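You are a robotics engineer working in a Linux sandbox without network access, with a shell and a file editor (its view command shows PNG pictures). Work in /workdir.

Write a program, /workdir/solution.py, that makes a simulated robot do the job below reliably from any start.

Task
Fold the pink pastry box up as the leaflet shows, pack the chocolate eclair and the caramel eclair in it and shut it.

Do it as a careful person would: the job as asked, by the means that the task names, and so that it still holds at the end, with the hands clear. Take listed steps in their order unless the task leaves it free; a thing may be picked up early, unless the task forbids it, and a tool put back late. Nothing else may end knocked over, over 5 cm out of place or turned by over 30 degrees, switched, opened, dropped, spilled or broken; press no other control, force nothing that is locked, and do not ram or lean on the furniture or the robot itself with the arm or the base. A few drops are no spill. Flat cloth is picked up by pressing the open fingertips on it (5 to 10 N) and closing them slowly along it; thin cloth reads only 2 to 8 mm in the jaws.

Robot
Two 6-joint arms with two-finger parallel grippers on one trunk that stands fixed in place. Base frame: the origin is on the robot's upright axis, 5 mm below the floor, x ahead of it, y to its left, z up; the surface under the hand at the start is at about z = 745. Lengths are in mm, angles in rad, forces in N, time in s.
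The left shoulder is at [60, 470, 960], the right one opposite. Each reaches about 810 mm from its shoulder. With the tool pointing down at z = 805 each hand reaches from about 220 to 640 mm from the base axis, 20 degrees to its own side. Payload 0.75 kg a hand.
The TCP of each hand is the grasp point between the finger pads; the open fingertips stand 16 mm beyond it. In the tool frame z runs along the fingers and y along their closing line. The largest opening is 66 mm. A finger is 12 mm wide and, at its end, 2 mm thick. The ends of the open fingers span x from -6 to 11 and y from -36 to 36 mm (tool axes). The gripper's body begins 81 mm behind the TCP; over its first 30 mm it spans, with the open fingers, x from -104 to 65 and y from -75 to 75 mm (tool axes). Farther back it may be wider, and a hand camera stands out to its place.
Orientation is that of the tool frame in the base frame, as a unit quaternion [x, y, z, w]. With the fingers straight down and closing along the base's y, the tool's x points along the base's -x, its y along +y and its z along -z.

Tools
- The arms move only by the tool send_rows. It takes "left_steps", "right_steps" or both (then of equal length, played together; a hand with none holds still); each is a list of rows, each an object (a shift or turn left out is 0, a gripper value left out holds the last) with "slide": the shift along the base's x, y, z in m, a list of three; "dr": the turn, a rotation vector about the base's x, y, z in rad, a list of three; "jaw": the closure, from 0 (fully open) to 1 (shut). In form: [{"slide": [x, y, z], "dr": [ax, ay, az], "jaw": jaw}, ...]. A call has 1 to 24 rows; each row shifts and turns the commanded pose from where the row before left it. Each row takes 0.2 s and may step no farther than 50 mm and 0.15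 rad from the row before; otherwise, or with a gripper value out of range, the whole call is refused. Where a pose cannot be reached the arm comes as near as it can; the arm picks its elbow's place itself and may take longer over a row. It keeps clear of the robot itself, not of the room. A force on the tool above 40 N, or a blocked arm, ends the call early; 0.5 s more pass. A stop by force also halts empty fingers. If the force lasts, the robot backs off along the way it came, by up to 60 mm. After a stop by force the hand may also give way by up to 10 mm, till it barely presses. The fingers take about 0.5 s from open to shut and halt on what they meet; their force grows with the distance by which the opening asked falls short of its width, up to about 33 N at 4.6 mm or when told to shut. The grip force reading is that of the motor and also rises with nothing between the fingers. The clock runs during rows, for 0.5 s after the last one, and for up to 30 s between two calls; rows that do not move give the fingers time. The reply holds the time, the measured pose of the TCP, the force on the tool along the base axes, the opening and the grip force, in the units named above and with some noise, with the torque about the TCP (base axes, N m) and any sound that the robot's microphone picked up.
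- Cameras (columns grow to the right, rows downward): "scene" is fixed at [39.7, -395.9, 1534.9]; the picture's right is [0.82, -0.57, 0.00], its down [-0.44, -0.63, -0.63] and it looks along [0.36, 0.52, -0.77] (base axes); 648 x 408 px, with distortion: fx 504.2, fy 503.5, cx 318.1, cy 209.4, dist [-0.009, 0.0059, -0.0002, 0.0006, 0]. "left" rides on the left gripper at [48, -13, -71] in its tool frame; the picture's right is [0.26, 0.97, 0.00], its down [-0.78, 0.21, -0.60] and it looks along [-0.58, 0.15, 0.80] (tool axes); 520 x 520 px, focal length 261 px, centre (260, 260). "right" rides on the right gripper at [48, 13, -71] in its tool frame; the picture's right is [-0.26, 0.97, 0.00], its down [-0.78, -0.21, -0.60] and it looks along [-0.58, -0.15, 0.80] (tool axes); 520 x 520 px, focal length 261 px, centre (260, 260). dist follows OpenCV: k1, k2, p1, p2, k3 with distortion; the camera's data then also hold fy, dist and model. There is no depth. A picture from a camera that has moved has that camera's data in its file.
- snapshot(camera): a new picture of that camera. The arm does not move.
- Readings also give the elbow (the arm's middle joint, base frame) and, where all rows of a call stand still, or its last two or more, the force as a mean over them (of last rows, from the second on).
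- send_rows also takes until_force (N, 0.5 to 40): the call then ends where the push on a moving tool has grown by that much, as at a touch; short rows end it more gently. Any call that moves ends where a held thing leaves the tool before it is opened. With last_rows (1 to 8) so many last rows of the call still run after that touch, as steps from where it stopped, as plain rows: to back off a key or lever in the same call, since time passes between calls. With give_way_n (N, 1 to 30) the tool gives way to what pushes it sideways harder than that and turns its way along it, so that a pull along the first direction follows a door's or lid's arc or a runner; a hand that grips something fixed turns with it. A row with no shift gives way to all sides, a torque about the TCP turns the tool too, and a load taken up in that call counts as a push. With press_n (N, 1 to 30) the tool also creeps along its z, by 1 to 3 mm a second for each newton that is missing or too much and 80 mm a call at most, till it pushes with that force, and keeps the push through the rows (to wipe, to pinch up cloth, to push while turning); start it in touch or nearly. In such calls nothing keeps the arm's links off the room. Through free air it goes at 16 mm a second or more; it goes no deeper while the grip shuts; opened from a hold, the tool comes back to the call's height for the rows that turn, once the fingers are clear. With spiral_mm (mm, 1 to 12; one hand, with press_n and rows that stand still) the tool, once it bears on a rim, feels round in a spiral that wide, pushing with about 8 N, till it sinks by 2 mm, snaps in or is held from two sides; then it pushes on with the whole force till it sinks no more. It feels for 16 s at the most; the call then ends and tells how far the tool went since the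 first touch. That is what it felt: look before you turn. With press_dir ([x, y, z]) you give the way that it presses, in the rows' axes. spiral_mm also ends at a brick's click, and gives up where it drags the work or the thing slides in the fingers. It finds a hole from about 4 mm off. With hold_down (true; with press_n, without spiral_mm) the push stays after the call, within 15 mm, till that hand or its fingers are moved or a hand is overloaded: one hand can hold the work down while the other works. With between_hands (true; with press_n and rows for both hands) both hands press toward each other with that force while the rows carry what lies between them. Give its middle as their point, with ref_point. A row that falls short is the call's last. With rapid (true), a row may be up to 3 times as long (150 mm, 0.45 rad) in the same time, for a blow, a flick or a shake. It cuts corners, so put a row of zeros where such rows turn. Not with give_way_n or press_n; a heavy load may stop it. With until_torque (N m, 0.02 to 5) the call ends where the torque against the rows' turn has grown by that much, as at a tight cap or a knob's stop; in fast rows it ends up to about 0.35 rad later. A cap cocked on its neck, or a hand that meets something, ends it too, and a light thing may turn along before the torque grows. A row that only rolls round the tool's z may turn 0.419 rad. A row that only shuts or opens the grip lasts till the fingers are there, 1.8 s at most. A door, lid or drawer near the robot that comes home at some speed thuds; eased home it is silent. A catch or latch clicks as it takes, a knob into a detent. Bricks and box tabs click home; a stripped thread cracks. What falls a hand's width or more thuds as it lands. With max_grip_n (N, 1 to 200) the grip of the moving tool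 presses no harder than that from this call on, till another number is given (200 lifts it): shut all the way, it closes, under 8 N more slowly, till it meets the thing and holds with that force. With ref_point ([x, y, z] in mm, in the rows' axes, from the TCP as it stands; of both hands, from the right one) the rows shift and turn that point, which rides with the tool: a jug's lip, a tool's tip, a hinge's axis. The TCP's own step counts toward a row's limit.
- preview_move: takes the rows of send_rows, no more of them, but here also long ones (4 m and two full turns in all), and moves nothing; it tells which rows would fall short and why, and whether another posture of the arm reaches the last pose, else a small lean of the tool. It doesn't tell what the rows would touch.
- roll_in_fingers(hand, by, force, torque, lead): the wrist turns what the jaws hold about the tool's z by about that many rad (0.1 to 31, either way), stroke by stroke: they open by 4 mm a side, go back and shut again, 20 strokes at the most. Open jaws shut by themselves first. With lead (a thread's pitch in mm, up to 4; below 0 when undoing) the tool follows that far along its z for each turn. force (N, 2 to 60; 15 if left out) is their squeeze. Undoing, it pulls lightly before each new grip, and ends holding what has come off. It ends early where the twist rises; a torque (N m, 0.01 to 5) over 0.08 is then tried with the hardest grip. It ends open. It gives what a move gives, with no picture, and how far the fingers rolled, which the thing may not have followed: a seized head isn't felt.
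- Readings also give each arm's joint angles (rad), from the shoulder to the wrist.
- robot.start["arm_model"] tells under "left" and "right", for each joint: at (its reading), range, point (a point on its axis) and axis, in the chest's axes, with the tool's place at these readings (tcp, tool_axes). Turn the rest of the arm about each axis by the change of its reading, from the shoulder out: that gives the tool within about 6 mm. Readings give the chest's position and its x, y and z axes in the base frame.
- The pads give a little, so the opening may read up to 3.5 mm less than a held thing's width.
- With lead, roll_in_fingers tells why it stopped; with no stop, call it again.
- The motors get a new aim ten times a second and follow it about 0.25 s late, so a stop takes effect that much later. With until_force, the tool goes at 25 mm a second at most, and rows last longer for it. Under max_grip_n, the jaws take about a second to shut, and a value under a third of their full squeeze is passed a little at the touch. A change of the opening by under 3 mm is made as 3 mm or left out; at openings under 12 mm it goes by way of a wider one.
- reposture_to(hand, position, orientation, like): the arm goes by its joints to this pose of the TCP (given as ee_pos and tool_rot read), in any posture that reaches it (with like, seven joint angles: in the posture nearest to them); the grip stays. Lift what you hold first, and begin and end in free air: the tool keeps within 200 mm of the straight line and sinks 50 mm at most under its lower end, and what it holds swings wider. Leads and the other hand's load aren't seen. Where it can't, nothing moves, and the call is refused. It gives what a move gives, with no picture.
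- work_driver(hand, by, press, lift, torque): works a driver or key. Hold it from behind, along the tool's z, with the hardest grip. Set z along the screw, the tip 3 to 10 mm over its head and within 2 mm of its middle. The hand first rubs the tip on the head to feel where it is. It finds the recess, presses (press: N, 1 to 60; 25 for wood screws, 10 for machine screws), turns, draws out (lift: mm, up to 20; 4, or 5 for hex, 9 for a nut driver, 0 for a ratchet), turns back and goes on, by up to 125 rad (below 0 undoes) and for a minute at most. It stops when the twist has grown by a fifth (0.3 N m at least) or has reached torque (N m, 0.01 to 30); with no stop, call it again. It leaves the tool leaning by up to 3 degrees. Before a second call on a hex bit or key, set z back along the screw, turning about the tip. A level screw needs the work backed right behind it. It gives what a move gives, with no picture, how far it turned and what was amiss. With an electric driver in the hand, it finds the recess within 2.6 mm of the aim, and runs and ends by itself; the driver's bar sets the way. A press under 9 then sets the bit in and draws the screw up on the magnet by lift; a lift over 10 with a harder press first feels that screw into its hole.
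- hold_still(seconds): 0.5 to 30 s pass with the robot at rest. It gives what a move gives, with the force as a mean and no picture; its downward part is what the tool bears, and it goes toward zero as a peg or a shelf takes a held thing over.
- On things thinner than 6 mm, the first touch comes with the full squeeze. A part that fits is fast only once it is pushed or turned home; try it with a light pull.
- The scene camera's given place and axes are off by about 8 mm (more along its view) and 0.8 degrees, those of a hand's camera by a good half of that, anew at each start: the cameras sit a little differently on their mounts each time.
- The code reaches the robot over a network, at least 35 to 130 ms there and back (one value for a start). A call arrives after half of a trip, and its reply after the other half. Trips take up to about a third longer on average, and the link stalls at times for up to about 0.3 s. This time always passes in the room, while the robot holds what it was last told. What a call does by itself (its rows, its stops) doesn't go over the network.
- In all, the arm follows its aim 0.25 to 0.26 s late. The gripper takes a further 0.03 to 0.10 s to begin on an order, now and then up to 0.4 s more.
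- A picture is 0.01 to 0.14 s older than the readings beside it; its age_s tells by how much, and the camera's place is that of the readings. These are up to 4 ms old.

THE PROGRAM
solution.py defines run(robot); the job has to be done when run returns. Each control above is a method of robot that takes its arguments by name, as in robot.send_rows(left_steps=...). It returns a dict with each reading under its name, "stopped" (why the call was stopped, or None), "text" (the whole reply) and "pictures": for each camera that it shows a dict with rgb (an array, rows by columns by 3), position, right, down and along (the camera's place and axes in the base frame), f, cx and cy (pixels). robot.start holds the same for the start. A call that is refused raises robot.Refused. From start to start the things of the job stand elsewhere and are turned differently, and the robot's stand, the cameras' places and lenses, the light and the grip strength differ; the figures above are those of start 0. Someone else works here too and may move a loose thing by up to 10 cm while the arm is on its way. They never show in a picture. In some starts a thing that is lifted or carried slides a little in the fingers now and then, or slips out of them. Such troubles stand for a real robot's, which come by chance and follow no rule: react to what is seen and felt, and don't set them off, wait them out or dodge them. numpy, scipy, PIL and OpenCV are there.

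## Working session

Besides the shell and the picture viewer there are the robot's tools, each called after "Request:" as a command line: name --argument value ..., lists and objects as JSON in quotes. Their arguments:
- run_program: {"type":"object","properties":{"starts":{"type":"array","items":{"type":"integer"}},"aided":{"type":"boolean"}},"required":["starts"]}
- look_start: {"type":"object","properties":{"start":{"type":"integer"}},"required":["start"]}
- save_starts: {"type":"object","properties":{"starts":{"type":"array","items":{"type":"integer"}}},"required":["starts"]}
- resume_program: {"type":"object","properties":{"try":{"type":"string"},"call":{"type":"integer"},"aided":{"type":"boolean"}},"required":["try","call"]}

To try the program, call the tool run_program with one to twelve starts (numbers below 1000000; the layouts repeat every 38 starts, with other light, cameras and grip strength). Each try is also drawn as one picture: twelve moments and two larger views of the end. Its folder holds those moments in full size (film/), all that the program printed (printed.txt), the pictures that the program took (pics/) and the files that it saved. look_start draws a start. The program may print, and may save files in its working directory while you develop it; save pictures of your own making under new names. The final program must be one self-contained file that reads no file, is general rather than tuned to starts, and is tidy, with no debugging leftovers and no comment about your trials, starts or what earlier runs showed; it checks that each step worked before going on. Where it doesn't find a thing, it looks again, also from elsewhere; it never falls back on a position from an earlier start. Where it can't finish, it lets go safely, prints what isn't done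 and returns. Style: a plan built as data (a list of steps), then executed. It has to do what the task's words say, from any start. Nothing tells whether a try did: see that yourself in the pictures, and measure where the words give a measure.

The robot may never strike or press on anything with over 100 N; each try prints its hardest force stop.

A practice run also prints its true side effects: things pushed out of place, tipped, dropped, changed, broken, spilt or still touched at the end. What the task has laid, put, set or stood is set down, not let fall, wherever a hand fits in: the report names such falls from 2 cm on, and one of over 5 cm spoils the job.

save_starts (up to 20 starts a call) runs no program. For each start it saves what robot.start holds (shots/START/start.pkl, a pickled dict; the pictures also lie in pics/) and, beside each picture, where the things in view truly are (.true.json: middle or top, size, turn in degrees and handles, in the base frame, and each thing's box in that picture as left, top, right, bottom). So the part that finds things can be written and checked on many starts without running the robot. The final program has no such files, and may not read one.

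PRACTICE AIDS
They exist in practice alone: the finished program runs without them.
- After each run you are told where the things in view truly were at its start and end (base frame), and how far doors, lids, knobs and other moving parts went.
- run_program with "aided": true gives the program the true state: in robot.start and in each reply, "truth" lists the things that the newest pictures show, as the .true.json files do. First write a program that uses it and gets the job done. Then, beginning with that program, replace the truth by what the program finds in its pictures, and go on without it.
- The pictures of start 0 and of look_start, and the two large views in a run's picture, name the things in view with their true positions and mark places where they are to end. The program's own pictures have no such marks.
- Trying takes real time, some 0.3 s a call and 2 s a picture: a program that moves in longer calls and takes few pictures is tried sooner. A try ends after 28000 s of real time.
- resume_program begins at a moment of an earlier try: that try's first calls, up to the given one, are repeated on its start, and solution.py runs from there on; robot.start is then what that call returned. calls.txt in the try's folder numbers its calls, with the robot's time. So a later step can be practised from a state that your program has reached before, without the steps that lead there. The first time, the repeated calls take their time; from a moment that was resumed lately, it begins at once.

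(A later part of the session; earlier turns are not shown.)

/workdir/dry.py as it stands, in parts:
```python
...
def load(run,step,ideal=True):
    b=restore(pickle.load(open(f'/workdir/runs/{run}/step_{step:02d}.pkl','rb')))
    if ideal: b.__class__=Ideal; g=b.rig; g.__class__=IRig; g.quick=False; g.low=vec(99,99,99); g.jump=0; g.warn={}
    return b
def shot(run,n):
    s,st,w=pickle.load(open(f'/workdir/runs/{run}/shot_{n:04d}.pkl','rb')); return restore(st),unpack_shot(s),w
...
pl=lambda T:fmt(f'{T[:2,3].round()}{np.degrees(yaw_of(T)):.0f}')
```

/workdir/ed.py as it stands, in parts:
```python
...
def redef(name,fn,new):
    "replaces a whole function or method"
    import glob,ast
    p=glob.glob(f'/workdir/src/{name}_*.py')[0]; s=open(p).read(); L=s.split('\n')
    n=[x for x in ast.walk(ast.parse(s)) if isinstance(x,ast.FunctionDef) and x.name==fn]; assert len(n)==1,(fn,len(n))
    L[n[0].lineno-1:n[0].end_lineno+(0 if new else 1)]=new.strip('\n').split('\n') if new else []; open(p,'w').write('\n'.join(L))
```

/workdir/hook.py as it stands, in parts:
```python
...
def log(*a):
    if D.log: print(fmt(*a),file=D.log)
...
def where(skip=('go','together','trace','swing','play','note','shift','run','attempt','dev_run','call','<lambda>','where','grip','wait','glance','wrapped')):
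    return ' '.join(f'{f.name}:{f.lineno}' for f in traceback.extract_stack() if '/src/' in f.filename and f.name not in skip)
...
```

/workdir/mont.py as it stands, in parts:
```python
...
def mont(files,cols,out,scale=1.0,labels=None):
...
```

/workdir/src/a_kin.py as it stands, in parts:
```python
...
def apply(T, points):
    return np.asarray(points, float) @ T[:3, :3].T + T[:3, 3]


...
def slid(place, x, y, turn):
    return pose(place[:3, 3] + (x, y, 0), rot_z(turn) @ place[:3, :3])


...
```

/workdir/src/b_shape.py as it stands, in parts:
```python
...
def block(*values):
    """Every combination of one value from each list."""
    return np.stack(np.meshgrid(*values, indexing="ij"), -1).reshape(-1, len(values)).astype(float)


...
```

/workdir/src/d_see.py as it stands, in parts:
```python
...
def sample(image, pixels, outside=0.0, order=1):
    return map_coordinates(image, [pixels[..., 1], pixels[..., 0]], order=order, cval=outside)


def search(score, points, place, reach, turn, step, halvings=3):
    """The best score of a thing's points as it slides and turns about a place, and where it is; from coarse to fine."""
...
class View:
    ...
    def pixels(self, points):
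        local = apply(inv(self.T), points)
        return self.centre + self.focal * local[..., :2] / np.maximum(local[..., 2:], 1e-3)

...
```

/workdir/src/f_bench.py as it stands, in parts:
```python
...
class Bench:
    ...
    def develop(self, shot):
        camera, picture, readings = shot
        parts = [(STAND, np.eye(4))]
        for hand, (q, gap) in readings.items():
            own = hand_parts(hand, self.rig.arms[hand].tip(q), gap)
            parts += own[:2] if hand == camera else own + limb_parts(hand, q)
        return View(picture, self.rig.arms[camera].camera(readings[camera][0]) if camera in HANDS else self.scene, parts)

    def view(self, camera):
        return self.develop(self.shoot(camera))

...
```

```bash
cd /workdir && cat src/i_fold.py; cat hook.py; cat stub.sh sumr.sh ed.py dry.py
```

```text
# ---------------------------------------------------------------- folding

class Folder(Arranger):
    """The folds of the leaflet. Card springs back by about two fifths, so each crease is folded well past its place."""

    def require(self, name, low, high):
        if not low <= self.angles[name] <= high:
            raise Failure(f"the {name} crease stands at {self.angles[name]:.0f} degrees")

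    def pry(self, hand, crease, y, length, push, lift, angle, aside=0, later=()):
        """Raises a flat panel by friction: one finger pushes on its cut edge and rises on an arc."""
        out, R = vec(-SIDE[hand], 0, 0), inward(hand, 12, FRONTWARD)

        def key(radius, z, force=(0, 0, 0)):
            return finger_at(out * (crease + radius) + (0, y, z), R, out, OPEN, force)

        def arc(angles):
            return [key(length * cos(a), level + length * sin(a), (0, aside, 0) - push * (out * cos(a) + UP * sin(a))
                        + lift * min(1, 0.3 + a / 20) * (UP * cos(a) - out * sin(a))) for a in angles]

        self.reach(hand, key(length + 8, 70).T, OPEN, later)
        self.look(hand)
        self.reach(hand, key(length + 8, 20).T, OPEN, later)
        self.go(hand, key(length + 7, 7), key(length + 5, 0, -2 * UP), speed=35)
        level = self.sinking(hand)
        self.go(hand, key(length, level, (0, aside, -2) - push * out), speed=10)
        self.go(hand, *arc(np.degrees(vec(2, 4, 6, 8) / length)), speed=10)
        if angle:
            self.go(hand, *arc(np.arange(np.degrees(12 / length), angle + 1, 4)), speed=40)
        self.go(hand, key(length + 8, 1 + 0.6 * max(8, length * sin(angle))), speed=30, rows=3)

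    def pry_up(self, name, *how):
        """Pries until the panel's edge stays high enough for a finger to slip under it."""
        crease, y, length, push, *rest = how
        for more in (0, 2, 4):
            if self.angles[name] > 12:
                return
            self.pry(LEFT, crease, y, length, push + more, *rest)
            self.expect(12, {name: 14})
            self.shift(LEFT, (-10, 0, 60), speed=100)
            self.look(LEFT)
        self.require(name, 12, 70)

    def grip_wing(self):
        """Takes the lid by its left wing."""
        later = [Key(self.wing_grip(back, 0, 45 - 0.4 * back)) for back in range(20, 141, 20)]
        if self.angles["back"] < 15:
            if self.angles["left wing"] <= 12:
                self.pin_down(RIGHT, 45, 155, tool(150, 42, (1, -1, 0)))
                self.pry_up("left wing", 71.9, 165, 45.8, 9, 3, 45)
            self.pin_down(RIGHT, 60, -22, tool(140, 50, (1, -1, 0)))
            self.look(LEFT)
            R = inward(LEFT, 50, FRONTWARD)
            first, *under = (finger_at(vec(x, 165, z), R, -UP, 40) for x, z in ((-135, 22), (-125, 7), (-92, 5)))
            self.reach(LEFT, first.T, 40, later)
            self.go(LEFT, *under)
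            self.angles["left wing"] = 45
        else:
            self.pin_down(RIGHT, 60, -22, tool(140, 50, (1, -1, 0)))
            self.reach(LEFT, self.wing_grip() @ pose((0, 0, -50)), 40, later)
            self.go(LEFT, Key(self.wing_grip()))
        self.go(LEFT, Key(self.wing_grip(), 0), rows=6)
        self.check_grip(LEFT, "wing")

    def wing_grip(self, *angles):
        """The left hand's pose on the wing, for angles of the back wall, the lid and the wing."""
        return self.frame("left wing", **dict(zip(("back", "lid", "left wing"), angles))) @ pose((-85, 168, CARD / 2), inward(LEFT, 90, FRONTWARD))

    def raise_back(self):
        """Rolls the lid over the floor, presses the back wall down on it and bends the lid out of the way."""
        def pressing(angle, off, force=(0, 0, 0), R=tool(205, 38, FRONTWARD)):
            return at(apply(self.frame("back", back=angle), (20, 98, -off)), R, None, force)

        self.grip_wing()
        start = vec(*(self.angles[name] for name in ("back", "lid", "left wing")))
        self.expect(30, {"back": 60, "lid": 0, "left wing": 10})
        self.go(LEFT, *(Key(self.wing_grip(*angles)) for angles in np.linspace(start, (110, 0, -12), 12)), Key(self.wing_grip(120, 0, -12)))
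        self.check_grip(LEFT, "wing")
        self.holding[RIGHT], T = None, self.here(RIGHT)
        self.go(RIGHT, Key(T), Key(pose(10 * UP) @ T), at((150, -10, 40), T[:3, :3]), at((175, -5, 70), T[:3, :3]), speed=120)
        self.go(LEFT, Key(self.wing_grip(130, 0, -12), None, -UP), Key(self.wing_grip(140, 0, -12), None, -2 * UP))
        self.angles["back"] = 135
        self.reach(RIGHT, pose((130, 30, 110), tool(205, 38, FRONTWARD)), 0, [pressing(155, 3), pressing(100, 4, R=tool(210, 55, FRONTWARD))])
        self.angles["back"] = 80
        self.go(RIGHT, pressing(135, 25), pressing(136, 3), speed=80)
        self.together({RIGHT: [pressing(angle, 3, (0, -4, -force)) for angle, force in ((143, 8), (149, 12), (155, 13))],
                       LEFT: [Key(self.wing_grip(*angles)) for angles in ((143, -5, -12), (149, -28, -10), (155, -56, -4))]}, 40)
        self.rig.wait(5)
        self.together({RIGHT: [pressing(145, 3, (0, -3, -8)), pressing(135, 3, (0, -2, -3)),
                               pressing(120, 4, (0, -1, -1), tool(210, 45, FRONTWARD)), pressing(100, 4, R=tool(210, 55, FRONTWARD))],
                       LEFT: [Key(self.wing_grip(back, lid, 0)) for back, lid in ((145, -38), (135, -30), (120, -28), (100, -28))]}, 50)
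        self.shift(RIGHT, (150, 30, 20), speed=120)
        self.expect(12, {"back": 85, "lid": -24, "left wing": 8, "right wing": 0, "left back ear": -15, "right back ear": -15})
        self.check_grip(LEFT, "wing")
        self.place = self.places["walls"]
        self.go(LEFT, Key(self.wing_grip(90, -26, 5)))
        self.shift(LEFT, gap=40)
        self.shift(LEFT, (-55, 0, 0))
        self.look(*HANDS, spread=10, anew=True)
        self.require("back", 70, 100)

    def raise_front(self):
        """Slips a finger under the front wall by way of its ear, rolls the wall up and keeps hold of it."""
        R = inward(LEFT, 55, FRONTWARD)

        def rolled(angle):
            radius = np.interp(angle, (20, 90), (38, 33))
            axes = inward(LEFT, np.interp(angle, (10, 90), (55, 45)), FRONTWARD) @ rot_z(np.interp(angle, (10, 90), (0, -np.pi / 2)))
            normal = vec(0, sin(angle), cos(angle))
            return finger_at(apply(self.frame("front", front=angle), (-62, -51.5 - radius, 0)), axes, -normal, 40, 4 * normal)

        self.pin_down(RIGHT, 30, -15, rolled_tool(170, 41, -90))
        if self.angles["front"] < 15:
            self.pry_up("left front ear", 80, -72, 47.3, 7, 1.5, 46, 1)
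            self.reach(LEFT, finger_at(vec(-140, -88, 20), R, -UP, 40).T, 40, [rolled(20), rolled(90)])
            self.go(LEFT, *(finger_at(vec(x, -88, z), R, -UP, 40) for x, z in ((-132, 6), (-92, 5))))
            self.go(LEFT, finger_at(vec(-84, -88, 7), R, -UP, 40, (1, 0, 1.5)), finger_at(vec(-66, -88, 9), R, -UP, 40, (2, 0, 3)), speed=30)
        else:
            entry = rolled(max(self.angles["front"] - 15, 10))
            self.reach(LEFT, pose((-80, 0, 0)) @ entry.T, 40, [entry, rolled(90)])
            self.go(LEFT, Key(entry.T))
        start = max(self.angles["front"], 20)
        self.expect(25, {"front": 45, "left front ear": 10})
        self.go(LEFT, *(rolled(angle) for angle in np.linspace(start, 90, 8)), speed=50)
        self.go(LEFT, at((-62, -51.5, 34.5), rolled(90).T[:3, :3], 0, (0, 2, 0)), rows=6)
        self.holding[LEFT] = "front"
        self.shift(LEFT, force=-6 * UP, rows=3)
        self.check_grip(LEFT, "front wall")
        self.let_go(RIGHT)
        self.expect(6, {"front": 88})
        self.look(RIGHT, anew=True)
        self.require("front", 75, 100)

    def steady(self, hand):
        """Has the other hand hold the front wall, and frees this one."""
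        other = OTHER[hand]
        if self.holding[other] != "front" or self.holding[hand]:
            self.hold_front(other, 15 if self.angles[other + " outer"] > 60 else 24)
            self.let_go(hand)
            self.expect(6, {"front": 88})
            self.look(hand, anew=True)

    def fold_ear(self, hand, wall):
        """Sweeps an ear round with the shut fingers."""
        s, name = -SIDE[hand], f"{hand} {wall} ear"
        R = inward(hand, 42, (s, 0.5, -1)) if wall == "front" else tool(90 + 68 * s, 48, (0, 1, 0))

        def pushing(angle, force=0):
            angles = {**self.angles, name: angle}
            return Key(touching(name, angles, (s * 114, 84 if wall == "back" else -84), R), 0, force * folded(angles)[name][:3, 2])

        self.steady(hand)
        start = self.angles[name]
        ready = pushing(start - 15).T
        self.reach(hand, ready @ pose((0, 0, -30)), 0, [pushing(60), pushing(150)])
        self.go(hand, Key(ready), *(pushing(angle, 1.5) for angle in np.linspace(start + 15, 150, 10)))
        self.rig.wait(3)
        self.go(hand, *(pushing(angle) for angle in np.linspace(135, 60, 6)), speed=80)
        self.draw_back(hand, 35)
        self.expect(12, {name: 80, wall: self.angles[wall]})
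        self.look(hand, anew=True)
        self.require(name, 55, 105)

    def straighten_back(self, hand):
        """Pushes the back wall upright again by a wing; folding its ears makes it lean out."""
        R = inward(hand, 60, FRONTWARD)
        self.steady(hand)
        for beyond in (102, 108, 114):
            if self.angles["back"] > 84:
                break
            keys = [at(apply(self.frame(hand + " wing", back=angle), (-SIDE[hand] * 105, 168, -4)), R)
                    for angle in np.linspace(self.angles["back"] - 8, beyond, 6)]
            self.reach(hand, keys[0].T @ pose((0, 0, -40)), 0)
            self.go(hand, *keys)
            self.go(hand, *keys[4:1:-1])
            self.draw_back(hand, 45)
            self.expect(8, {"back": 85, "lid": self.angles["lid"], hand + " wing": self.angles[hand + " wing"]})
            self.look(hand, anew=True)
        self.require("back", 82, 97)

    def side_keys(self, hand, y, *stations):
        """A station: the finger (1 outer, -1 inner), its way out and up, the tilt, the opening, the push out and up."""
        out = vec(-SIDE[hand], 0, 0)
        return [finger_at(out * x + (0, y, z), rot((np.interp(x, (90, 150), (0.38, 0)), 0, 0)) @ inward(hand, tilt, FRONTWARD),
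                          finger * out, gap, outward * out + upward * UP) for finger, x, z, tilt, gap, outward, upward in stations]

    def raise_side(self, hand):
        """Lifts a side's far edge, gets a finger under it and rolls the outer wall upright."""
        def rolling(outer, inner=38):
            a = outer + inner
            return (1, 83.2 + 62 * cos(outer) + 20 * cos(a) + 2 * sin(a), 1.5 + 62 * sin(outer) + 20 * sin(a) - 2 * cos(a),
                    55, 50, -2 * sin(a), 2 * cos(a))

        def run(*stations, speed):
            self.go(hand, *self.side_keys(hand, -24, *stations), speed=speed)

        self.pry(hand, 144, -24, 54.1, 8, 2.3, 0, later=self.side_keys(hand, -15, rolling(15), rolling(90), (-1, 79, 16, 0, 0, 0, 0)))
        run((1, 205, 7, 25, 66, 0, 0), speed=50)
        run((1, 203, 0, 25, 66, 0, -2), speed=30)
        level = self.sinking(hand)
        run((1, 197.5, level, 25, 66, -7, -1), speed=10)
        run((1, 197, level + 8, 25, 66, -7, 1.5), speed=12)
        self.expect(30, {hand + " outer": 30, hand + " top": 20, hand + " inner": 20})
        run((1, 195, 20, 34, 66, -6, 2), (1, 187, 38, 50, 66, -3, 2), (1, 165, 45, 55, 58, -2, 1.5), speed=30)
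        self.go(hand, *self.side_keys(hand, -15, *(rolling(angle) for angle in range(30, 91, 15))), speed=50)

    def fold_side(self, hand):
        """Rolls a side over the ears, squeezes it together and pushes its tab into the slot in the floor."""
        def run(*stations, rows=1):
            self.go(hand, *self.side_keys(hand, -15, *stations), speed=50, rows=rows)

        self.steady(hand)
        self.raise_side(hand)
        run((1, 56, 77, 50, 40, -1, -3))
        run((1, 50, 77, 35, 0, -1, -2.5), (-1, 44, 77, 10, 0, -1, -2.5))
        run((-1, 44, 77, 10, 60, -1, -2.5))
        run((-1, 40, 60, 10, 60, 0, -2.5), (-1, 45, 42, 8, 50, 1, -2.5), (-1, 56, 27, 4, 35, 1.5, -2), rows=10)
        run((-1, 60, 18, 2, 30, 2, -1), (-1, 63, 15, 2, 24, 2, -1), rows=4)
        self.rig.sounds.clear()
        run((-1, 79, 16, 0, 0, 0, 0), rows=5)
        self.expect(30, {hand + " outer": 60, hand + " top": 50, hand + " inner": 55})
        self.check_grip(hand, "side wall", 3)
        self.rig.grip(hand, 0, 9)
        self.rig.wait(0.6)
        self.shift(hand, -2 * UP, force=-16 * UP, rows=4)
        self.shift(hand, -3 * UP, force=-18 * UP, rows=6)
        self.shift(hand, 2 * UP)
        self.rig.grip(hand, 30, 200)
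        self.shift(hand, (0, -15, 65))
        self.expect(8, {hand + " outer": 90, hand + " top": 90, hand + " inner": 90})
        ridge, R = vec(-SIDE[hand] * 78, -5, 60), self.here(hand)[:3, :3]
        self.go(hand, at(ridge + 15 * UP, R, 0))
        self.go(hand, at(ridge + 2 * UP, R), at(ridge, R, 0, -8 * UP), speed=30)
        self.go(hand, at(ridge, R), at(ridge + (0, -10, 30), R))
        self.expect(4, {"back": 89, "front": 89, f"{hand} front ear": 90, f"{hand} back ear": 90})
        self.look(hand, anew=True)
        self.require(hand + " outer", 82, 98)

    def twist(self, hand, name, spot, pointing, camera_side, angle):
        """Pinches a panel of the lid near its free edge and turns it about its crease."""
        def key(a, gap=0):
            return Key(self.frame(name, **{name: a}) @ pose((*spot, CARD / 2), axes_from((*pointing, 0), (*camera_side, 0))), gap)

        start, rest = self.angles[name], 0.56 * angle
        self.reach(hand, key(start).T @ pose((0, 0, -45)), 30, [key(a) for a in np.linspace(start, angle, 5)])
        self.go(hand, key(start, 30), key(start))
        self.check_grip(hand, name)
        self.expect(15, {name: rest})
        self.go(hand, *(key(a) for a in np.linspace(start, angle, 13)), speed=80)
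        self.rig.wait(3)
        self.go(hand, *(key(a) for a in np.linspace(angle, rest, 6)), key(rest, 20), speed=80)
        self.draw_back(hand, 40)
        self.look(hand, anew=True)

    def present_lid(self, hand, place):
        """Has the other hand hold the lid with the box at one of its places, and frees this one."""
        self.hold_lid(OTHER[hand])
        self.let_go(hand)
        self.stand_by(hand)
        self.carry(OTHER[hand], self.places[place])
        self.look(hand, spread=8, anew=True)

    def fold_wing(self, hand):
        s, name = -SIDE[hand], hand + " wing"
        self.present_lid(hand, "wings")
        if self.angles[name] < 55:
            self.twist(hand, name, (s * 105, 174), (-s * sin(25), -cos(25)), (s, 0), 128)
        self.require(name, 55, 125)
        self.hold_lid(hand)
        self.rig.wait(2)

    def fold_flap(self):
        self.present_lid(RIGHT, "lid")
        self.twist(RIGHT, "flap", (25, 242), (-cos(63), -sin(63)), (0, -1), 110)
        self.require("flap", 45, 85)

    def swing_lid(self):
        """Brings the lid down with the fingers astride its front corner, which keeps the flap bent to pass inside the front wall."""
        def astride(lid, flap, out, slant, gap, force):
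            R = axes_from((-cos(38), -sin(38) * cos(slant), sin(38) * sin(slant)), (-1, 0, 0))
            return Key(self.frame("lid", lid=lid) @ touching("flap", {"flap": flap}, (5, 206.1 + out), R, gap, np.sign(R[2, 1])), gap, -force * UP)

        if not self.holding[LEFT]:
            self.present_lid(RIGHT, "lid")
        lid, held = self.angles["lid"], inv(self.frame("lid")) @ self.here(LEFT)
        self.reach(RIGHT, astride(lid, 35, 42, 5, 54, 0).T, 54, [astride(a, 114, 35, 36, 45, 0) for a in (5, 70)])
        self.go(RIGHT, *(astride(lid, flap, 36, slant, 54, force) for flap, slant, force in ((55, 5, 0), (70, 10, 2), (85, 18, 2.5), (100, 28, 2.5))), speed=40)
        self.together({RIGHT: [astride(a, 100, 36, 28, 54, 2) for a in (-4, 5)], LEFT: [Key(self.frame("lid", lid=a) @ held) for a in (-4, 5)]}, 40)
        self.expect(8, {"lid": 5, "flap": 100})
        self.let_go(LEFT)
        self.go(LEFT, at((-160, -20, 150), tool(10, 62, UP)))
        self.glance()
        for lid in (15, 30, 45, 55, 62, 70):
            self.go(RIGHT, *(astride(a, 114, 35, 36, 45, 2.5) for a in (lid - 6, lid)), speed=50)
            self.expect(20, {"lid": 0.6 * lid, "flap": 70})
            if self.rig.lag(RIGHT) > 10:
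                raise Failure("the lid jams")
        self.shift(RIGHT, (0, -3, 50))
        self.expect(12, {"lid": 66, "flap": 100})
        self.look(LEFT)
        self.require("lid", 55, 95)

    def press_lid(self):
        R = inward(RIGHT, 35, UP)
        self.reach(RIGHT, pose((0, -30, 120), R), 0)
        self.go(RIGHT, *(at((0, -30, z), R, 0, -force * UP) for z, force in ((85, 4), (60, 4), (60, 12))), speed=25)
        self.rig.wait(3)
        self.go(RIGHT, at((0, -30, 60), R), at((0, -30, 110), R))
        self.expect(6, {"lid": 90, "flap": 90, "left wing": 95, "right wing": 95})
        self.look(RIGHT, LEFT, anew=True)
        self.require("lid", 86, 96)
import traceback
def fmt(*a): return ' '.join(' '.join(map(str,a)).split()).replace('. ',' ').replace('.]',']').replace('[ ','[').replace(' ]',']')
def pr(*a): print(fmt(*a))
SH={n:{'front':'F','back':'B','lid':'lid','flap':'flap'}.get(n) or ''.join(w[0] for w in n.split()) for n in NAMES}
ANG={}; THINGS={}; SEEN={}; D=type('D',(),dict(log=None,b=None,calls=0,n=0,shots=[]))
def absorb(r):
    for t in r.get('truth') or []:
        THINGS[t['name']]=t
        if 'now' in t: ANG[t['name'][16:].replace(' wall top',' top').replace(' wall','').replace('lid wing','wing').replace('tuck ','')]=t['now']
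def true_place(z):
    t=THINGS.get('pink pastry box'); return t and (pose([*t['centre'][:2],z],rot_z(deg(t['yaw']))),t['tilt'])
def log(*a):
    if D.log: print(fmt(*a),file=D.log)
def both(*a): pr(*a); log(*a)
def where(skip=('go','together','trace','swing','play','note','shift','run','attempt','dev_run','call','<lambda>','where','grip','wait','glance','wrapped')):
    return ' '.join(f'{f.name}:{f.lineno}' for f in traceback.extract_stack() if '/src/' in f.filename and f.name not in skip)
def pack_shot(s): return s[0],{**s[1],'rgb':cv2.imencode('.png',np.ascontiguousarray(s[1]['rgb']),[cv2.IMWRITE_PNG_COMPRESSION,1])[1]},s[2]
def unpack_shot(s): return s[0],{**s[1],'rgb':cv2.imdecode(s[1]['rgb'],1)},s[2]
def state(b,light=False):
    v={k:x for k,x in vars(b).items() if k not in('robot','rig','sighting')+(('shots','table','surveys') if light else ())}
    if 'shots' in v: v['shots']=[pack_shot(s) for s in v['shots']] if not b.table else []
    g={k:x for k,x in vars(b.rig).items() if k not in('robot','arms')}; g['reply']={k:x for k,x in g['reply'].items() if k!='pictures'}
    return v,{h:dict(vars(a)) for h,a in b.rig.arms.items()},g,dict(ANG),dict(THINGS)
def restore(st,robot=None):
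    b=Packer(type('R',(),{'start':pickle.load(open('/workdir/shots/0/start.pkl','rb'))})); vars(b).update(st[0]); b.robot=b.rig.robot=robot
    b.shots=[unpack_shot(s) if s[1]['rgb'].ndim<3 else s for s in b.shots]
    for h in HANDS: vars(b.rig.arms[h]).update(st[1][h])
    if len(st)>2: vars(b.rig).update(st[2]); ANG.update(st[3]); THINGS.update(st[4])
    return b
class Proxy:
    def __init__(s,r): s.r=r; s.start=r.start; s.Refused=r.Refused; absorb(r.start)
    def __getattr__(s,n):
        def call(**k):
            r=getattr(s.r,n)(**k); D.calls+=1; absorb(r); return r
        return call
_note=Rig.note
def note(g,r):
    _note(g,r)
    if not D.log: return
    B=D.b.place; o=f"#{D.calls} t{r['time_s']:.0f} {where()} |"
    for h in HANDS:
        p=(inv(B)@g.tip(h))[:3,3]; e=p-(inv(B)@g.goal(h))[:3,3]; v=np.r_[g.tip(h)[:3,3],g.gap(h),g.force[h]]
        if np.abs(v-SEEN.get(h,0)).max()>1: SEEN[h]=v; o+=f" {h[0]}{p.round()} e{e.round(1)} F{(B[:3,:3].T@r[h+'_ft_force']).round(0)} g{g.gap(h):.1f}"
    t=true_place(B[2,3])
    if t:
        v=np.r_[t[0][:2,3],np.degrees(yaw_of(t[0])),t[1]]
        if np.abs(v-SEEN.get('box',0)).max()>1.5: SEEN['box']=v; o+=f" box{v.round()} d{(inv(B)@t[0])[:2,3].round()}"
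    for k,v in ANG.items():
        if abs(v-SEEN.get(k,0))>2: SEEN[k]=v; o+=f' {SH[k]}={v:.0f}'
    log(o)
    for k,v in r.items():
        if v and not k.startswith(('left_','right_','chest')) and 'allow a turn' not in k and k not in('text','time_s','truth','pictures','arm_model'): both(f'  #{D.calls}',where(),k,':',v)
Rig.note=note
_shoot=Bench.shoot
def shoot(b,c):
    s=_shoot(b,c)
    if D.log: pickle.dump((pack_shot(s),state(b,True),where()),open(f'shot_{D.calls:04d}.pkl','wb')); D.shots.append(D.calls)
    return s
Bench.shoot=shoot
_glance=Bench.glance
def glance(b,*a,**k):
    if not D.log: return _glance(b,*a,**k)
    D.shots=[]; before=b.place; t0=time.process_time(); ok=_glance(b,*a,**k); s=b.sighting; t=true_place(b.height)
    pickle.dump((D.shots,a,k),open(f'glance_{D.calls:04d}.pkl','wb'))
    o=f'  look#{D.calls} {where()} {time.process_time()-t0:.0f}s '
    pl=lambda T:f'{T[:2,3].round()}{np.degrees(yaw_of(T)):.0f}'
    if ok: o+=f"sh{s.share():.2f} n{s.matched.sum()} moved{pl(inv(before)@b.place)}"
    else: o+='BAD'
    if t: o+=' err'+pl(inv(t[0])@b.place)
    o+=''.join(f" {SH[n]}={v:.0f}/{ANG.get(n,np.nan):.0f}" for n,v in b.angles.items() if abs(v-ANG.get(n,v))>4)
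    both(o); return ok
Bench.glance=glance
def dev_run(robot,until=99,skip=(),tries=1):
    sys.stdout=open('out.txt','w',buffering=1); D.log=open('log.txt','w',buffering=1); robot=Proxy(robot); first=0
    mark=lambda r:[r['time_s'],*r['left_ee_pos'],*r['right_ee_pos']]
    if robot.start['time_s']>0:
        c=[(np.abs(vec(*json.load(open(f))[1:])-mark(robot.start)).sum(),f) for f in sorted(glob.glob('/workdir/runs/*/step_*.json'))]; f=min(c)[1]
        first=int(f[-7:-5]); D.calls=json.load(open(f))[0]; b=restore(pickle.load(open(f[:-4]+'pkl','rb')),robot); pr('resumed',min(c))
    else: b=Packer(robot)
    D.b=b
    for i,step in enumerate(PLAN):
        if i<first or i in skip: continue
        if i>first:
            r=robot.hold_still(seconds=.5); json.dump([D.calls,*mark(r)],open(f'step_{i:02d}.json','w')); pickle.dump(state(b),open(f'step_{i:02d}.pkl','wb'))
        both(f"== {i} {step.name} call {D.calls} t{b.rig.reply['time_s']:.0f} at {b.place[:2,3].round()}{np.degrees(yaw_of(b.place)):.0f}")
        if i>until: return b
        for k in range(tries):
            try: step.action(b,*step.arguments); break
            except Exception as e:
                both('FAIL',repr(e),[f'{f.name}:{f.lineno}' for f in traceback.extract_tb(e.__traceback__)][1:])
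                if k==tries-1 or not isinstance(e,(Failure,robot.Refused)):
                    for c in('scene',*HANDS): b.shoot(c)
                    return
                both('  recovery',recover(b))
    both('DONE',f"t{b.rig.reply['time_s']:.0f}",*(f'{SH[k]}={v:.0f}' for k,v in ANG.items())); return b
#!/bin/sh
# usage: stub.sh "until=5, tries=2"
printf 'import sys; sys.path.insert(0,"/workdir")\nimport dev\ndef run(robot): dev.dev_run(robot,%s)\n' "$1" > /workdir/solution.py
#!/bin/sh
# usage: sumr.sh RUN : failures, stops and ends of each start
for d in /workdir/runs/$1_*; do echo "# ${d##*/}: $(awk '/^==/{s=$2" c"$(NF-4)} /FAIL|BAD|stopped|recovery|DONE|thud|crack/{sub(/Failure/,""); if(/DONE/) print $1,$2; else print "["s"] "$0}' $d/out.txt | sed "s/'//g" | cut -c1-${2:-230})"; done
def sub(name,old,new,count=1):
    import glob
    p=glob.glob(f'/workdir/src/{name}_*.py')[0] if len(name)==1 else name; s=open(p).read()
    assert s.count(old)>=1 and (count!=1 or s.count(old)==1),(p,s.count(old),old)
    open(p,'w').write(s.replace(old,new))
def redef(name,fn,new):
    "replaces a whole function or method"
    import glob,ast
    p=glob.glob(f'/workdir/src/{name}_*.py')[0]; s=open(p).read(); L=s.split('\n')
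    n=[x for x in ast.walk(ast.parse(s)) if isinstance(x,ast.FunctionDef) and x.name==fn]; assert len(n)==1,(fn,len(n))
    L[n[0].lineno-1:n[0].end_lineno+(0 if new else 1)]=new.strip('\n').split('\n') if new else []; open(p,'w').write('\n'.join(L))
import os; os.environ['OPENBLAS_NUM_THREADS']='1'
from ideal import *
def load(run,step,ideal=True):
    b=restore(pickle.load(open(f'/workdir/runs/{run}/step_{step:02d}.pkl','rb')))
    if ideal: b.__class__=Ideal; g=b.rig; g.__class__=IRig; g.quick=False; g.low=vec(99,99,99); g.jump=0; g.warn={}
    return b
def shot(run,n):
    s,st,w=pickle.load(open(f'/workdir/runs/{run}/shot_{n:04d}.pkl','rb')); return restore(st),unpack_shot(s),w
def shots(run): return sorted(int(f[-8:-4]) for f in glob.glob(f'/workdir/runs/{run}/shot_*.pkl'))
def boxclear(h,T,gap,angles,skip=()):
    P=hand_parts(h,T,gap); out={(n,i):distance_to([p],apply(F,PANELS[n].points)).min()-1.5 for n,F in folded(angles).items() if n not in skip for i,p in enumerate(P)}
    n=min(out,key=out.get); return round(float(out[n]),1),SH[n[0]],n[1]
pl=lambda T:fmt(f'{T[:2,3].round()}{np.degrees(yaw_of(T)):.0f}')
```

```bash
cd /workdir && cat dev.py ideal.py trayset.py lay.py mont.py; ls runs | tail -16; ./sumr.sh 060
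```

```text
# dev helpers: loads the source parts, adds logging and truth
import glob,pickle,sys,os,time,json
for _f in sorted(glob.glob('/workdir/src/*.py')): exec(compile(open(_f).read(),_f,'exec'))
np.set_printoptions(suppress=True,linewidth=200,precision=2)
deg=np.radians
exec(open('/workdir/hook.py').read())
# kinematic dry run without robot or vision
from dev import *
class IRig(Rig):
    quick=True
    def joints(s,h): return s.aim[h] if h in s.aim else Rig.joints(s,h)
    def gap(s,h): return s.opening[h]
    def anchor(s,*a): pass
    def grip(s,h,g,n): s.opening[h]=30 if n==GENTLE and g==0 else g
    def wait(s,t): pass
    def play(s,paths):
        n=len(next(iter(paths.values())))
        for i in range(n):
            for h,p in paths.items():
                s.jump=max(s.jump,np.abs(p[i][0]-s.aim[h]).max()); s.aim[h],s.opening[h],s.force[h]=p[i]
            if i%3==0 or i==n-1:
                P={h:hand_parts(h,s.goal(h),s.opening[h]) for h in HANDS}; body=np.vstack([points_of(P[h][2:]) for h in paths])
                c=vec(99 if s.quick else hands_apart(*P.values()),STAND.distance(body).min(),body[:,2].min()-735)
                if c.min()<5 and not s.quick:
                    import traceback; w=' '.join(f'{f.name}:{f.lineno}' for f in traceback.extract_stack()[-7:-1] if f.name not in('go','together','trace','<module>','travel','swing','reach'))
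                    s.warn[w]=np.minimum(s.warn.get(w,99),c).round()
                s.low=np.minimum(s.low,c)
    def travel(s,h,q,gap,*a):
        if not s.quick: return Rig.travel(s,h,q,gap,*a)
        s.aim[h]=q; s.play({h:[(q,gap,np.zeros(3))]})
START=pickle.load(open('/workdir/shots/36/start.pkl','rb'))
def spot(x,y,a): return pose((x,y,735),rot_z(deg(a)))
class Ideal(Packer):
    def __init__(s,place,angles={},quick=True,**places):
        R=type('R',(),{'start':START}); super().__init__(R); g=s.rig=IRig(R); g.quick=True; g.low=vec(99,99,99); g.jump=0; g.warn={}
        s.place=place; s.angles.update(angles); s.places={**dict.fromkeys(('walls','packing','wings','lid'),place),**places}
        for h in HANDS: s.stand_by(h)
        g.quick=quick
    def glance(s,*a,**k): return True
    def peer(s,*a): return s.rig.quick or super().peer(*a)
    def check_grip(s,*a): pass
UPB={'back':85,'lid':-24}; ERECT={**UPB,'back':89,'front':89,**{f'{h} {n}':90 for h in HANDS for n in('front ear','back ear','outer','top','inner')}}
def walls(b):
    b.raise_front(); b.fold_ear(RIGHT,'back'); b.fold_ear(RIGHT,'front'); b.fold_ear(LEFT,'front'); b.fold_ear(LEFT,'back'); b.angles['back']=75; b.straighten_back(LEFT); b.fold_side(LEFT); b.fold_side(RIGHT)
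def wings(b): b.fold_wing(LEFT); b.fold_wing(RIGHT); b.let_go(RIGHT)
def lid(b): b.fold_flap(); b.swing_lid(); b.press_lid()
PH={'back':(lambda b:b.raise_back(),{}),'walls':(walls,UPB),'wings':(wings,ERECT),'lid':(lid,{**ERECT,'left wing':100,'right wing':100,'lid':-10})}
if __name__=='__main__':
    for n,p in(('back',(350,100,-80)),('walls',(395,50,-90)),('wings',(352,0,-90)),('lid',(378,0,-90))):
        b=Ideal(spot(*p),PH[n][1],False,walls=spot(395,50,-90)); t=time.time()
        try: PH[n][0](b)
        except Failure as e: import traceback; print(e,[f'{f.name}:{f.lineno}' for f in traceback.extract_tb(e.__traceback__)][1:-2])
        pr(n,b.rig.low,round(b.rig.jump,2),round(time.time()-t),b.rig.warn)
from dry import *
out=[]
for d in sorted(glob.glob('runs/06*')+glob.glob('runs/057*')):
    run=d[5:]; L=[n for n in shots(run) if 'look_at_tray' in pickle.load(open(f'{d}/shot_{n:04d}.pkl','rb'))[2]]
    for n in L[:4]+L[4:][-1:]:
        b,sh,w=shot(run,n); v=b.develop(sh); E=[find_eclair([v],k,pose((*b.tray[:2,3],b.height+16.5)),100) for k in KINDS]
        if all(e is not None for e in E):
            a,c=E[0][:3,3],E[1][:3,3]; T=pose((*(a+c)[:2]/2,b.height),rot_z(np.arctan2(*(a-c)[1::-1]))); out.append((run,n,T,E))
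        else: print(run,n,[e is None for e in E])
pickle.dump(out,open('trayset.pkl','wb')); print(len(out))
import json,glob
from dev import *
def truth(s):
    T={}
    for f in glob.glob(f'/workdir/shots/{s}/pics/*.true.json'):
        for t in json.load(open(f))['things']: T[t['name']]=t
    return T
if __name__=='__main__':
    for k,t in truth(3).items():
        if 'pastry box ' not in k: print(t)
    tiles=[]
    for s in range(40):
        im=np.full((190,250,3),255,np.uint8); tiles.append(im)
        if s>37: continue
        T=truth(s); px=lambda P:np.c_[125-np.atleast_2d(P)[:,1]*.21,200-np.atleast_2d(P)[:,0]*.21].round().astype(np.int32)
        b=T['pink pastry box']; B=pose(b['centre'],rot_z(deg(b['yaw'])))
        for n,p in PANELS.items(): cv2.fillPoly(im,[px(apply(B,np.c_[p.outline,np.zeros(len(p.outline))]))],(150,120,230) if n=='floor' else (200,190,250))
        for k,t in T.items():
            if 'pastry box' in k or 'goal' in k: continue
            w,h=np.array(t['size'][:2])/2; cv2.polylines(im,[px(apply(pose(t['centre'],rot_z(deg(t['yaw']))),[(-w,-h,0),(w,-h,0),(w,h,0),(-w,h,0)]))],True,(0,0,0))
        for y in(470,-470): cv2.circle(im,tuple(px([60,y])[0].tolist()),4,(255,0,0),-1)
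        cv2.drawMarker(im,tuple(px([385,50])[0].tolist()),(0,160,0),0,8); cv2.putText(im,str(s),(3,15),0,.5,(0,0,200),1); cv2.rectangle(im,(0,0),(249,189),(180,180,180))
    cv2.imwrite('v/a.png',np.vstack([np.hstack(tiles[i:i+5]) for i in range(0,40,5)]))
import sys,cv2,numpy as np
def mont(files,cols,out,scale=1.0,labels=None):
    ims=[cv2.imread(f) if isinstance(f,str) else f for f in files]
    ims=[cv2.resize(i,None,fx=scale,fy=scale,interpolation=cv2.INTER_AREA if scale<1 else cv2.INTER_CUBIC) for i in ims]
    h=max(i.shape[0] for i in ims);w=max(i.shape[1] for i in ims)
    rows=(len(ims)+cols-1)//cols
    M=np.zeros((rows*h,cols*w,3),np.uint8)
    for k,i in enumerate(ims):
        i=i.copy()
        if labels: cv2.putText(i,str(labels[k]),(5,20),0,0.6,(0,255,255),2)
        M[(k//cols)*h:(k//cols)*h+i.shape[0],(k%cols)*w:(k%cols)*w+i.shape[1]]=i
    cv2.imwrite(out,M)
if __name__=='__main__':
    import os
    mont(sys.argv[4:],int(sys.argv[2]),sys.argv[1],float(sys.argv[3]),[os.path.basename(f) for f in sys.argv[4:]])
057_start4
057_start7
058_start36
059_start36
060_start0
060_start1
060_start15
060_start19
060_start2
060_start20
060_start28
060_start3
060_start30
060_start32
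060_start33
060_start37
# 060_start0: [16 c399] FAIL (the caramel eclair does not lie in the box) [pack:64]
[16 c399] recovery [None, None]
[16 c399] FAIL (the caramel eclair cannot be made out) [pack:45, hover:29]
# 060_start1: [6 c135] FAIL (the left hand finds no clear way to [491 205 779]) [raise_back:76, grip_wing:57, reach:57, travel:57, travel:216]
[6 c135] recovery [None, None]
[12 c284] FAIL (the back crease stands at 82 degrees) [straighten_back:181, require:10]
[12 c284] recovery [None, None]
[12 c284] FAIL (the right hand cannot reach [360 60 774]) [straighten_back:169, steady:140, hold_front:102, go:68, together:60, trace:128]
# 060_start15: [5 c87] FAIL (a move fell short) [survey:101, stand_by:94, travel:57, travel:212, swing:144, play:91, rows_done:105]
[5 c87] recovery [None, None]
[5 c87] FAIL (a move fell short) [survey:100, peer:69, travel:57, travel:212, swing:144, play:91, rows_done:105]
# 060_start19: [15 c366] FAIL (the chocolate eclair does not lie in the box) [pack:64]
[15 c366] recovery [None, None]
[15 c366] FAIL (a move fell short) [pack:41, hold_front:98, reach:57, travel:57, travel:212, swing:144, play:91, rows_done:105]
# 060_start2: [2 c40] FAIL (the tray is not to be seen) [map_table:208, look_at_tray:191]
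[2 c40] recovery [None, None]
[2 c40] FAIL (the tray is not to be seen) [map_table:208, look_at_tray:191]
# 060_start20: [11 c250] #253 fold_ear:158 stopped : stopped in row 14 (left hand): the arm was blocked; the commanded pose is now the measured one
[11 c250] #253 fold_ear:158 stopped in row 14 (left hand) : the arm was blocked; the commanded pose is now the measured one
[11 c250] FAIL (stopped in row 14 (left hand): the arm was blocked; the commanded pose is now the measured one) [fold_ear:158, go:68, together:60, trace:133, play:91, rows_done:103]
[11 c250] look#266 recover:45 look:167 1s BAD err[13 -5]-7 F=89/54 B=69/78 lid=-24/-64 lw=2/-11 rfe=90/75
[11 c250] look#270 recover:45 look:173 1s BAD err[13 -5]-7 F=89/54 B=69/78 lid=-24/-64 lw=2/-11 rfe=90/75
[11 c250] look#275 recover:45 look:173 1s BAD err[13 -5]-7 F=89/54 B=69/78 lid=-24/-64 lw=2/-11 rfe=90/75
[11 c250] recovery [None, None]
[11 c250] FAIL (the right hand cannot reach [359 22 767]) [fold_ear:154, steady:140, hold_front:102, go:68, together:60, trace:128]
# 060_start28: [6 c153] FAIL (a move fell short) [raise_back:76, grip_wing:57, reach:57, travel:57, travel:212, swing:144, play:91, rows_done:105]
[6 c153] recovery [(a move fell short), None]
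[6 c153] FAIL (a move fell short) [raise_back:76, grip_wing:57, reach:57, travel:57, travel:212, swing:144, play:91, rows_done:105]
# 060_start3: [3 c58] FAIL (the tray is not to be seen) [make_room:99, move_tray:93, look_at_tray:191]
[3 c58] recovery [None, None]
[11 c273] #276 fold_ear:158 stopped : stopped in row 15 (left hand): the arm was blocked; the commanded pose is now the measured one
[11 c273] #276 fold_ear:158 stopped in row 15 (left hand) : the arm was blocked; the commanded pose is now the measured one
[11 c273] FAIL (stopped in row 15 (left hand): the arm was blocked; the commanded pose is now the measured one) [fold_ear:158, go:68, together:60, trace:133, play:91, rows_done:103]
[11 c273] look#289 recover:45 look:167 1s BAD err[21 10]-10 F=89/54 B=70/78 lid=-23/-63 lw=2/-16 rfe=86/67
[11 c273] look#293 recover:45 look:173 1s BAD err[21 10]-10 F=89/54 B=70/78 lid=-23/-63 lw=2/-16 rfe=86/67
[11 c273] look#298 recover:45 look:173 1s BAD err[21 10]-10 F=89/54 B=70/78 lid=-23/-63 lw=2/-16 rfe=86/67
[11 c273] recovery [None, None]
[11 c273] FAIL (the right hand cannot reach [348 119 779]) [fold_ear:154, steady:140, hold_front:102, go:68, together:60, trace:128]
# 060_start30: [16 c397] FAIL (the caramel eclair does not lie in the box) [pack:64]
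[16 c397] recovery [None, None]
[16 c397] FAIL (the caramel eclair cannot be made out) [pack:45, hover:29]
# 060_start32: [2 c40] FAIL (the tray is not to be seen) [map_table:208, look_at_tray:191]
[2 c40] recovery [Refused(-0.0015151515151514694 is not a number from 0 to 1), None]
[2 c40] FAIL (the tray is not to be seen) [map_table:208, look_at_tray:191]
# 060_start33: [4 c68] FAIL (a move fell short) [slide_blank:175, trace:133, play:91, rows_done:105]
[4 c68] recovery [None, None]
[4 c68] FAIL (a move fell short) [slide_blank:174, travel:57, travel:212, swing:144, play:91, rows_done:105]
# 060_start37: [3 c54] FAIL (the right hand has no hold of the tray (opening 0.0)) [make_room:99, move_tray:92, slide_tray:81, check_grip:83]
[3 c54] recovery [None, None]
[3 c54] FAIL (the right hand has no hold of the tray (opening 0.0)) [make_room:99, move_tray:92, slide_tray:81, check_grip:83]
```

```bash
cd /workdir && cat > t1.py <<'E'
from dry import *
from mont import mont
S=pickle.load(open('trayset.pkl','rb')); ims=[];L=[]; seen=set()
for run,n,T,E in S:
    if run in seen: continue
    seen.add(run)
    b,sh,w=shot(run,n); v=b.develop(sh)
    g=block(np.arange(-105,105,.7),np.arange(-105,105,.7),(7.,)).reshape(300,300,3); px=v.pixels(apply(T,g)).astype(np.float32)
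    ims.append(cv2.remap(sh[1]['rgb'],px[...,0],px[...,1],cv2.INTER_CUBIC)[...,::-1]);L.append(run[9:])
mont(ims,5,'v/a.png',1,L)
E
python t1.py
```

```text
(no output)
```

View /workdir/v/a.png

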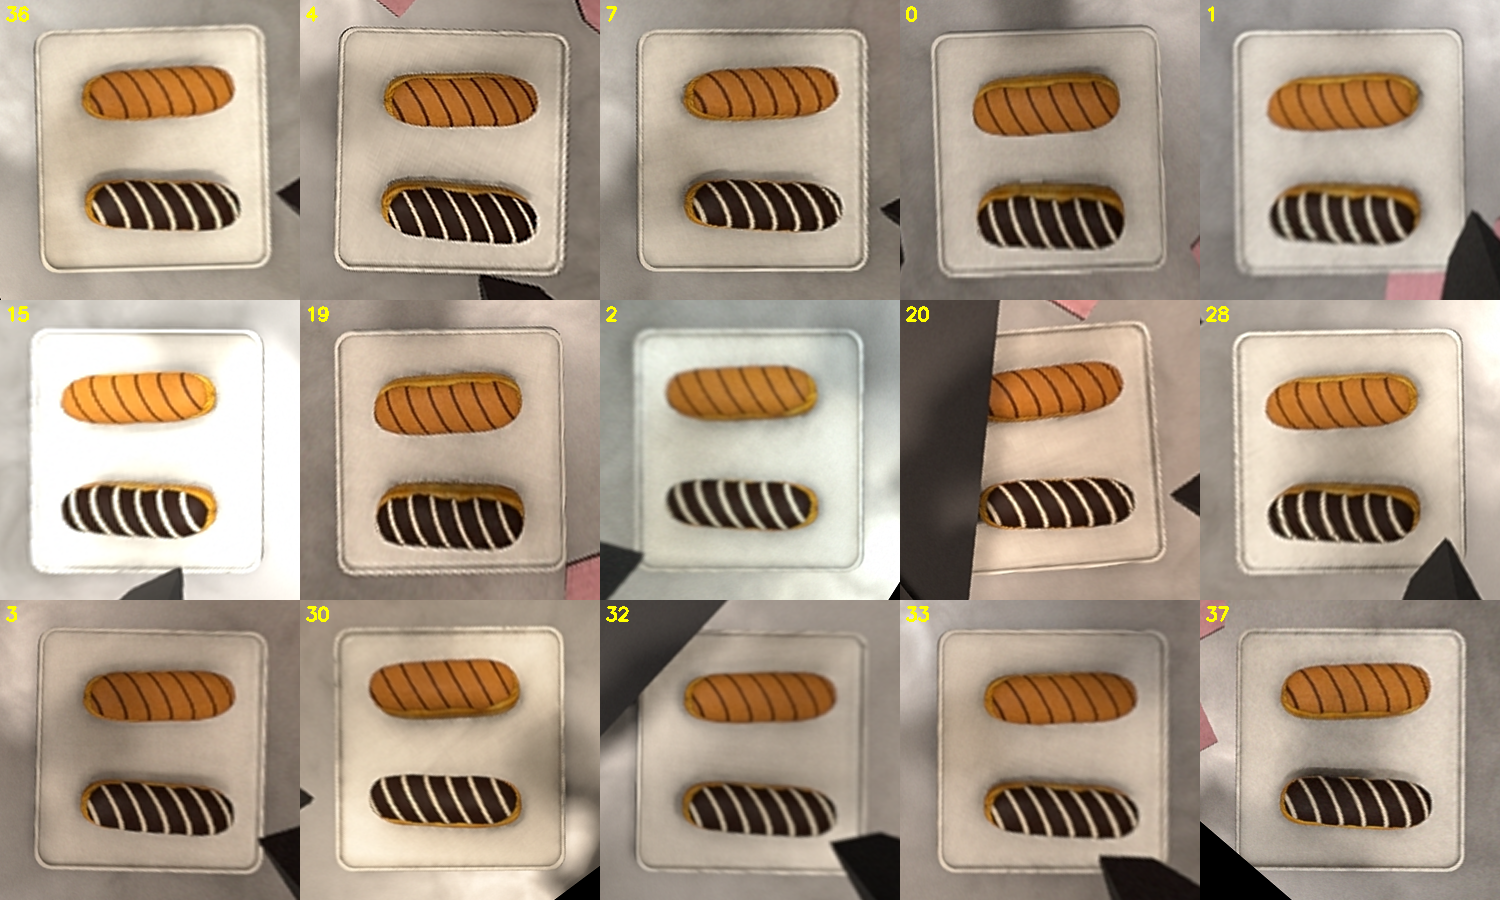

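```bash
cd /workdir && python - <<'E'
from ed import *
redef('e','find_tray','''
def find_tray(view, place, reach):
    """The tray's pose within reach of a place on the table, from its rim, a bright line between darker ones; or None."""
    along = np.linspace(-0.42, 0.42, 14)
    rim = np.vstack([block((-0.5, 0.5), along, (0.9,)), block(along, (-0.5, 0.5), (0.9,))])
    points = np.vstack([rim * TRAY + (np.abs(rim) == 0.5) * np.sign(rim) * offset for offset in (-5.5, -1.5, 2.5)])
    shade = np.where(view.hidden > 0, np.nan, np.log(view.rgb.min(2) + 20))

    def score(points):
        inside, top, outside = np.split(sample(shade, view.pixels(points), np.nan), 3, 1)
        ridge = 0.7 * np.tanh((top - outside) / 0.1) + 0.3 * np.tanh((top - inside) / 0.1)
        return np.nansum(ridge, 1) / np.maximum(np.isfinite(ridge).sum(1), 0.6 * len(rim))

    best, found = search(score, points, place, reach, 0.1 + reach / 300, 3.5)
    return found if best > 0.3 else None
''')
E
cat > t1.py <<'E'
from dry import *
import dev
S=pickle.load(open('trayset.pkl','rb')); _s=dev.search; R=[]
def s(*a):
    r=_s(*a); R.append(r[0]); return r
dev.search=s
for run,n,T,E in S:
    b,sh,w=shot(run,n); v=b.develop(sh)
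    F=find_tray(v,T,20); t=time.time(); G=find_tray(v,slid(T,70,-60,.2),120) if n%3==0 else F; t=time.time()-t; sc=R[-1]; find_tray(v,slid(T,45,0,0),20)
    if F is None: print(run,n,'none',sc); continue
    print(run[9:],n,round(sc,2),round(R[-1],2),pl(inv(T)@F),pl(inv(F)@G) if t>.1 else '',end=' | ')
print(t)
E
python t1.py
```

```text
36 45 0.61 0.38 [-1 2]1 [-0 0]-0 | 057_start36 47 none 0.28224047573634553
057_start36 49 none 0.2780231151308332
36 51 0.46 0.29 [-0 2]-0 [-0 -1]0 | 36 60 0.45 0.27 [1 -5]0 [-0 7]-0 | 4 45 0.74 0.27 [1 1]-2 [0 -0]-0 | 4 47 0.48 0.23 [-6 -0]-2  | 4 56 0.65 0.25 [1 0]-1  | 7 45 0.8 0.37 [-0 2]-0 [0 0]-0 | 7 47 0.52 0.33 [1 -6]-1  | 7 49 0.5 0.34 [1 -6]-2  | 7 51 0.76 0.32 [-2 2]-0 [0 0]-0 | 7 60 0.76 0.32 [-1 2]-2 [0 0]-0 | 0 45 0.65 0.3 [1 -1]2 [-0 -0]-0 | 0 47 0.45 0.19 [-0 6]2  | 0 49 0.43 0.2 [-0 5]1  | 0 51 0.55 0.3 [1 -0]-1 [-0 -0]-0 | 0 67 0.46 0.28 [-7 -0]-2  | 1 45 0.64 0.29 [1 -2]1 [-0 -0]-0 | 1 47 0.36 0.14 [8 -4]1  | 1 56 0.65 0.29 [0 -2]1  | 1 63 0.67 0.32 [-0 -2]1 [-0 -0]-0 | 15 45 0.61 0.27 [0 -3]0 [-0 0]-0 | 15 47 0.5 0.33 [-2 -1]0  | 15 49 0.52 0.32 [-2 -1]0  | 15 51 0.56 0.26 [-1 -3]-1 [-0 0]-0 | 15 67 0.57 0.27 [-1 -4]-1  | 19 45 0.69 0.31 [1 -0]1 [-0 -0]-0 | 19 47 0.45 0.3 [-0 5]1  | 19 49 0.51 0.3 [-0 -1]-1  | 19 51 0.64 0.32 [0 -1]-1 [-0 -0]-0 | 060_start19 67 none 0.23291236893040002
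2 45 0.35 0.27 [7 -1]0 [-15 0]-1 | 2 47 0.33 0.21 [6 -1]-3  | 2 49 0.33 0.2 [6 -0]-3  | 2 51 0.39 0.26 [7 -3]-1 [-0 0]-0 | 2 74 0.44 0.14 [0 -1]1  | 20 48 0.64 0.4 [-0 -12]5 [0 0]-0 | 20 50 0.6 0.4 [1 -9]4  | 20 59 0.7 0.45 [1 -12]2  | 20 66 0.67 0.26 [-2 -7]-0 [0 8]-0 | 28 45 0.57 0.27 [1 -2]1 [-0 -0]-0 | 060_start28 47 none 0.2732545295640321
28 49 0.35 0.27 [-0 4]-0  | 28 51 0.39 0.27 [1 -1]0 [-168 18]-1 | 28 67 0.57 0.33 [-0 -2]-1  | 3 45 0.7 0.33 [0 0]-2 [0 -0]-0 | 3 47 0.37 0.28 [1 -1]0  | 3 49 0.31 0.25 [-7 0]-1  | 3 51 0.42 0.32 [0 1]-0 [-0 7]1 | 3 88 0.66 0.32 [0 0]-0  | 30 45 0.3 0.22 [-7 -1]1 [13 8]0 | 30 47 0.3 0.25 [-1 9]0  | 30 56 0.34 0.25 [-7 -1]-0  | 30 63 0.36 0.28 [-4 -1]1 [0 8]-0 | 32 48 0.4 0.12 [-5 2]-1 [-1 -0]1 | 32 50 0.37 0.15 [1 -0]1  | 32 52 0.36 0.13 [-6 -1]1  | 32 54 0.39 0.12 [-6 1]-2 [-0 -0]0 | 32 73 0.37 0.16 [5 -7]-2  | 33 45 0.67 0.26 [1 2]-0 [0 -0]-0 | 33 47 0.4 0.14 [-6 -1]1  | 33 49 0.4 0.13 [-6 -0]-2  | 33 51 0.41 0.23 [-0 1]-1 [-7 0]-0 | 33 67 0.65 0.27 [2 0]-2  | 37 45 0.59 0.32 [-0 -6]-1 [0 0]-0 | 37 47 0.47 0.31 [-1 -6]-1  | 37 56 0.59 0.33 [-1 -5]-1  | 37 72 0.57 0.32 [-1 -6]-0 [0 0]-0 | 1.8570008277893066
```

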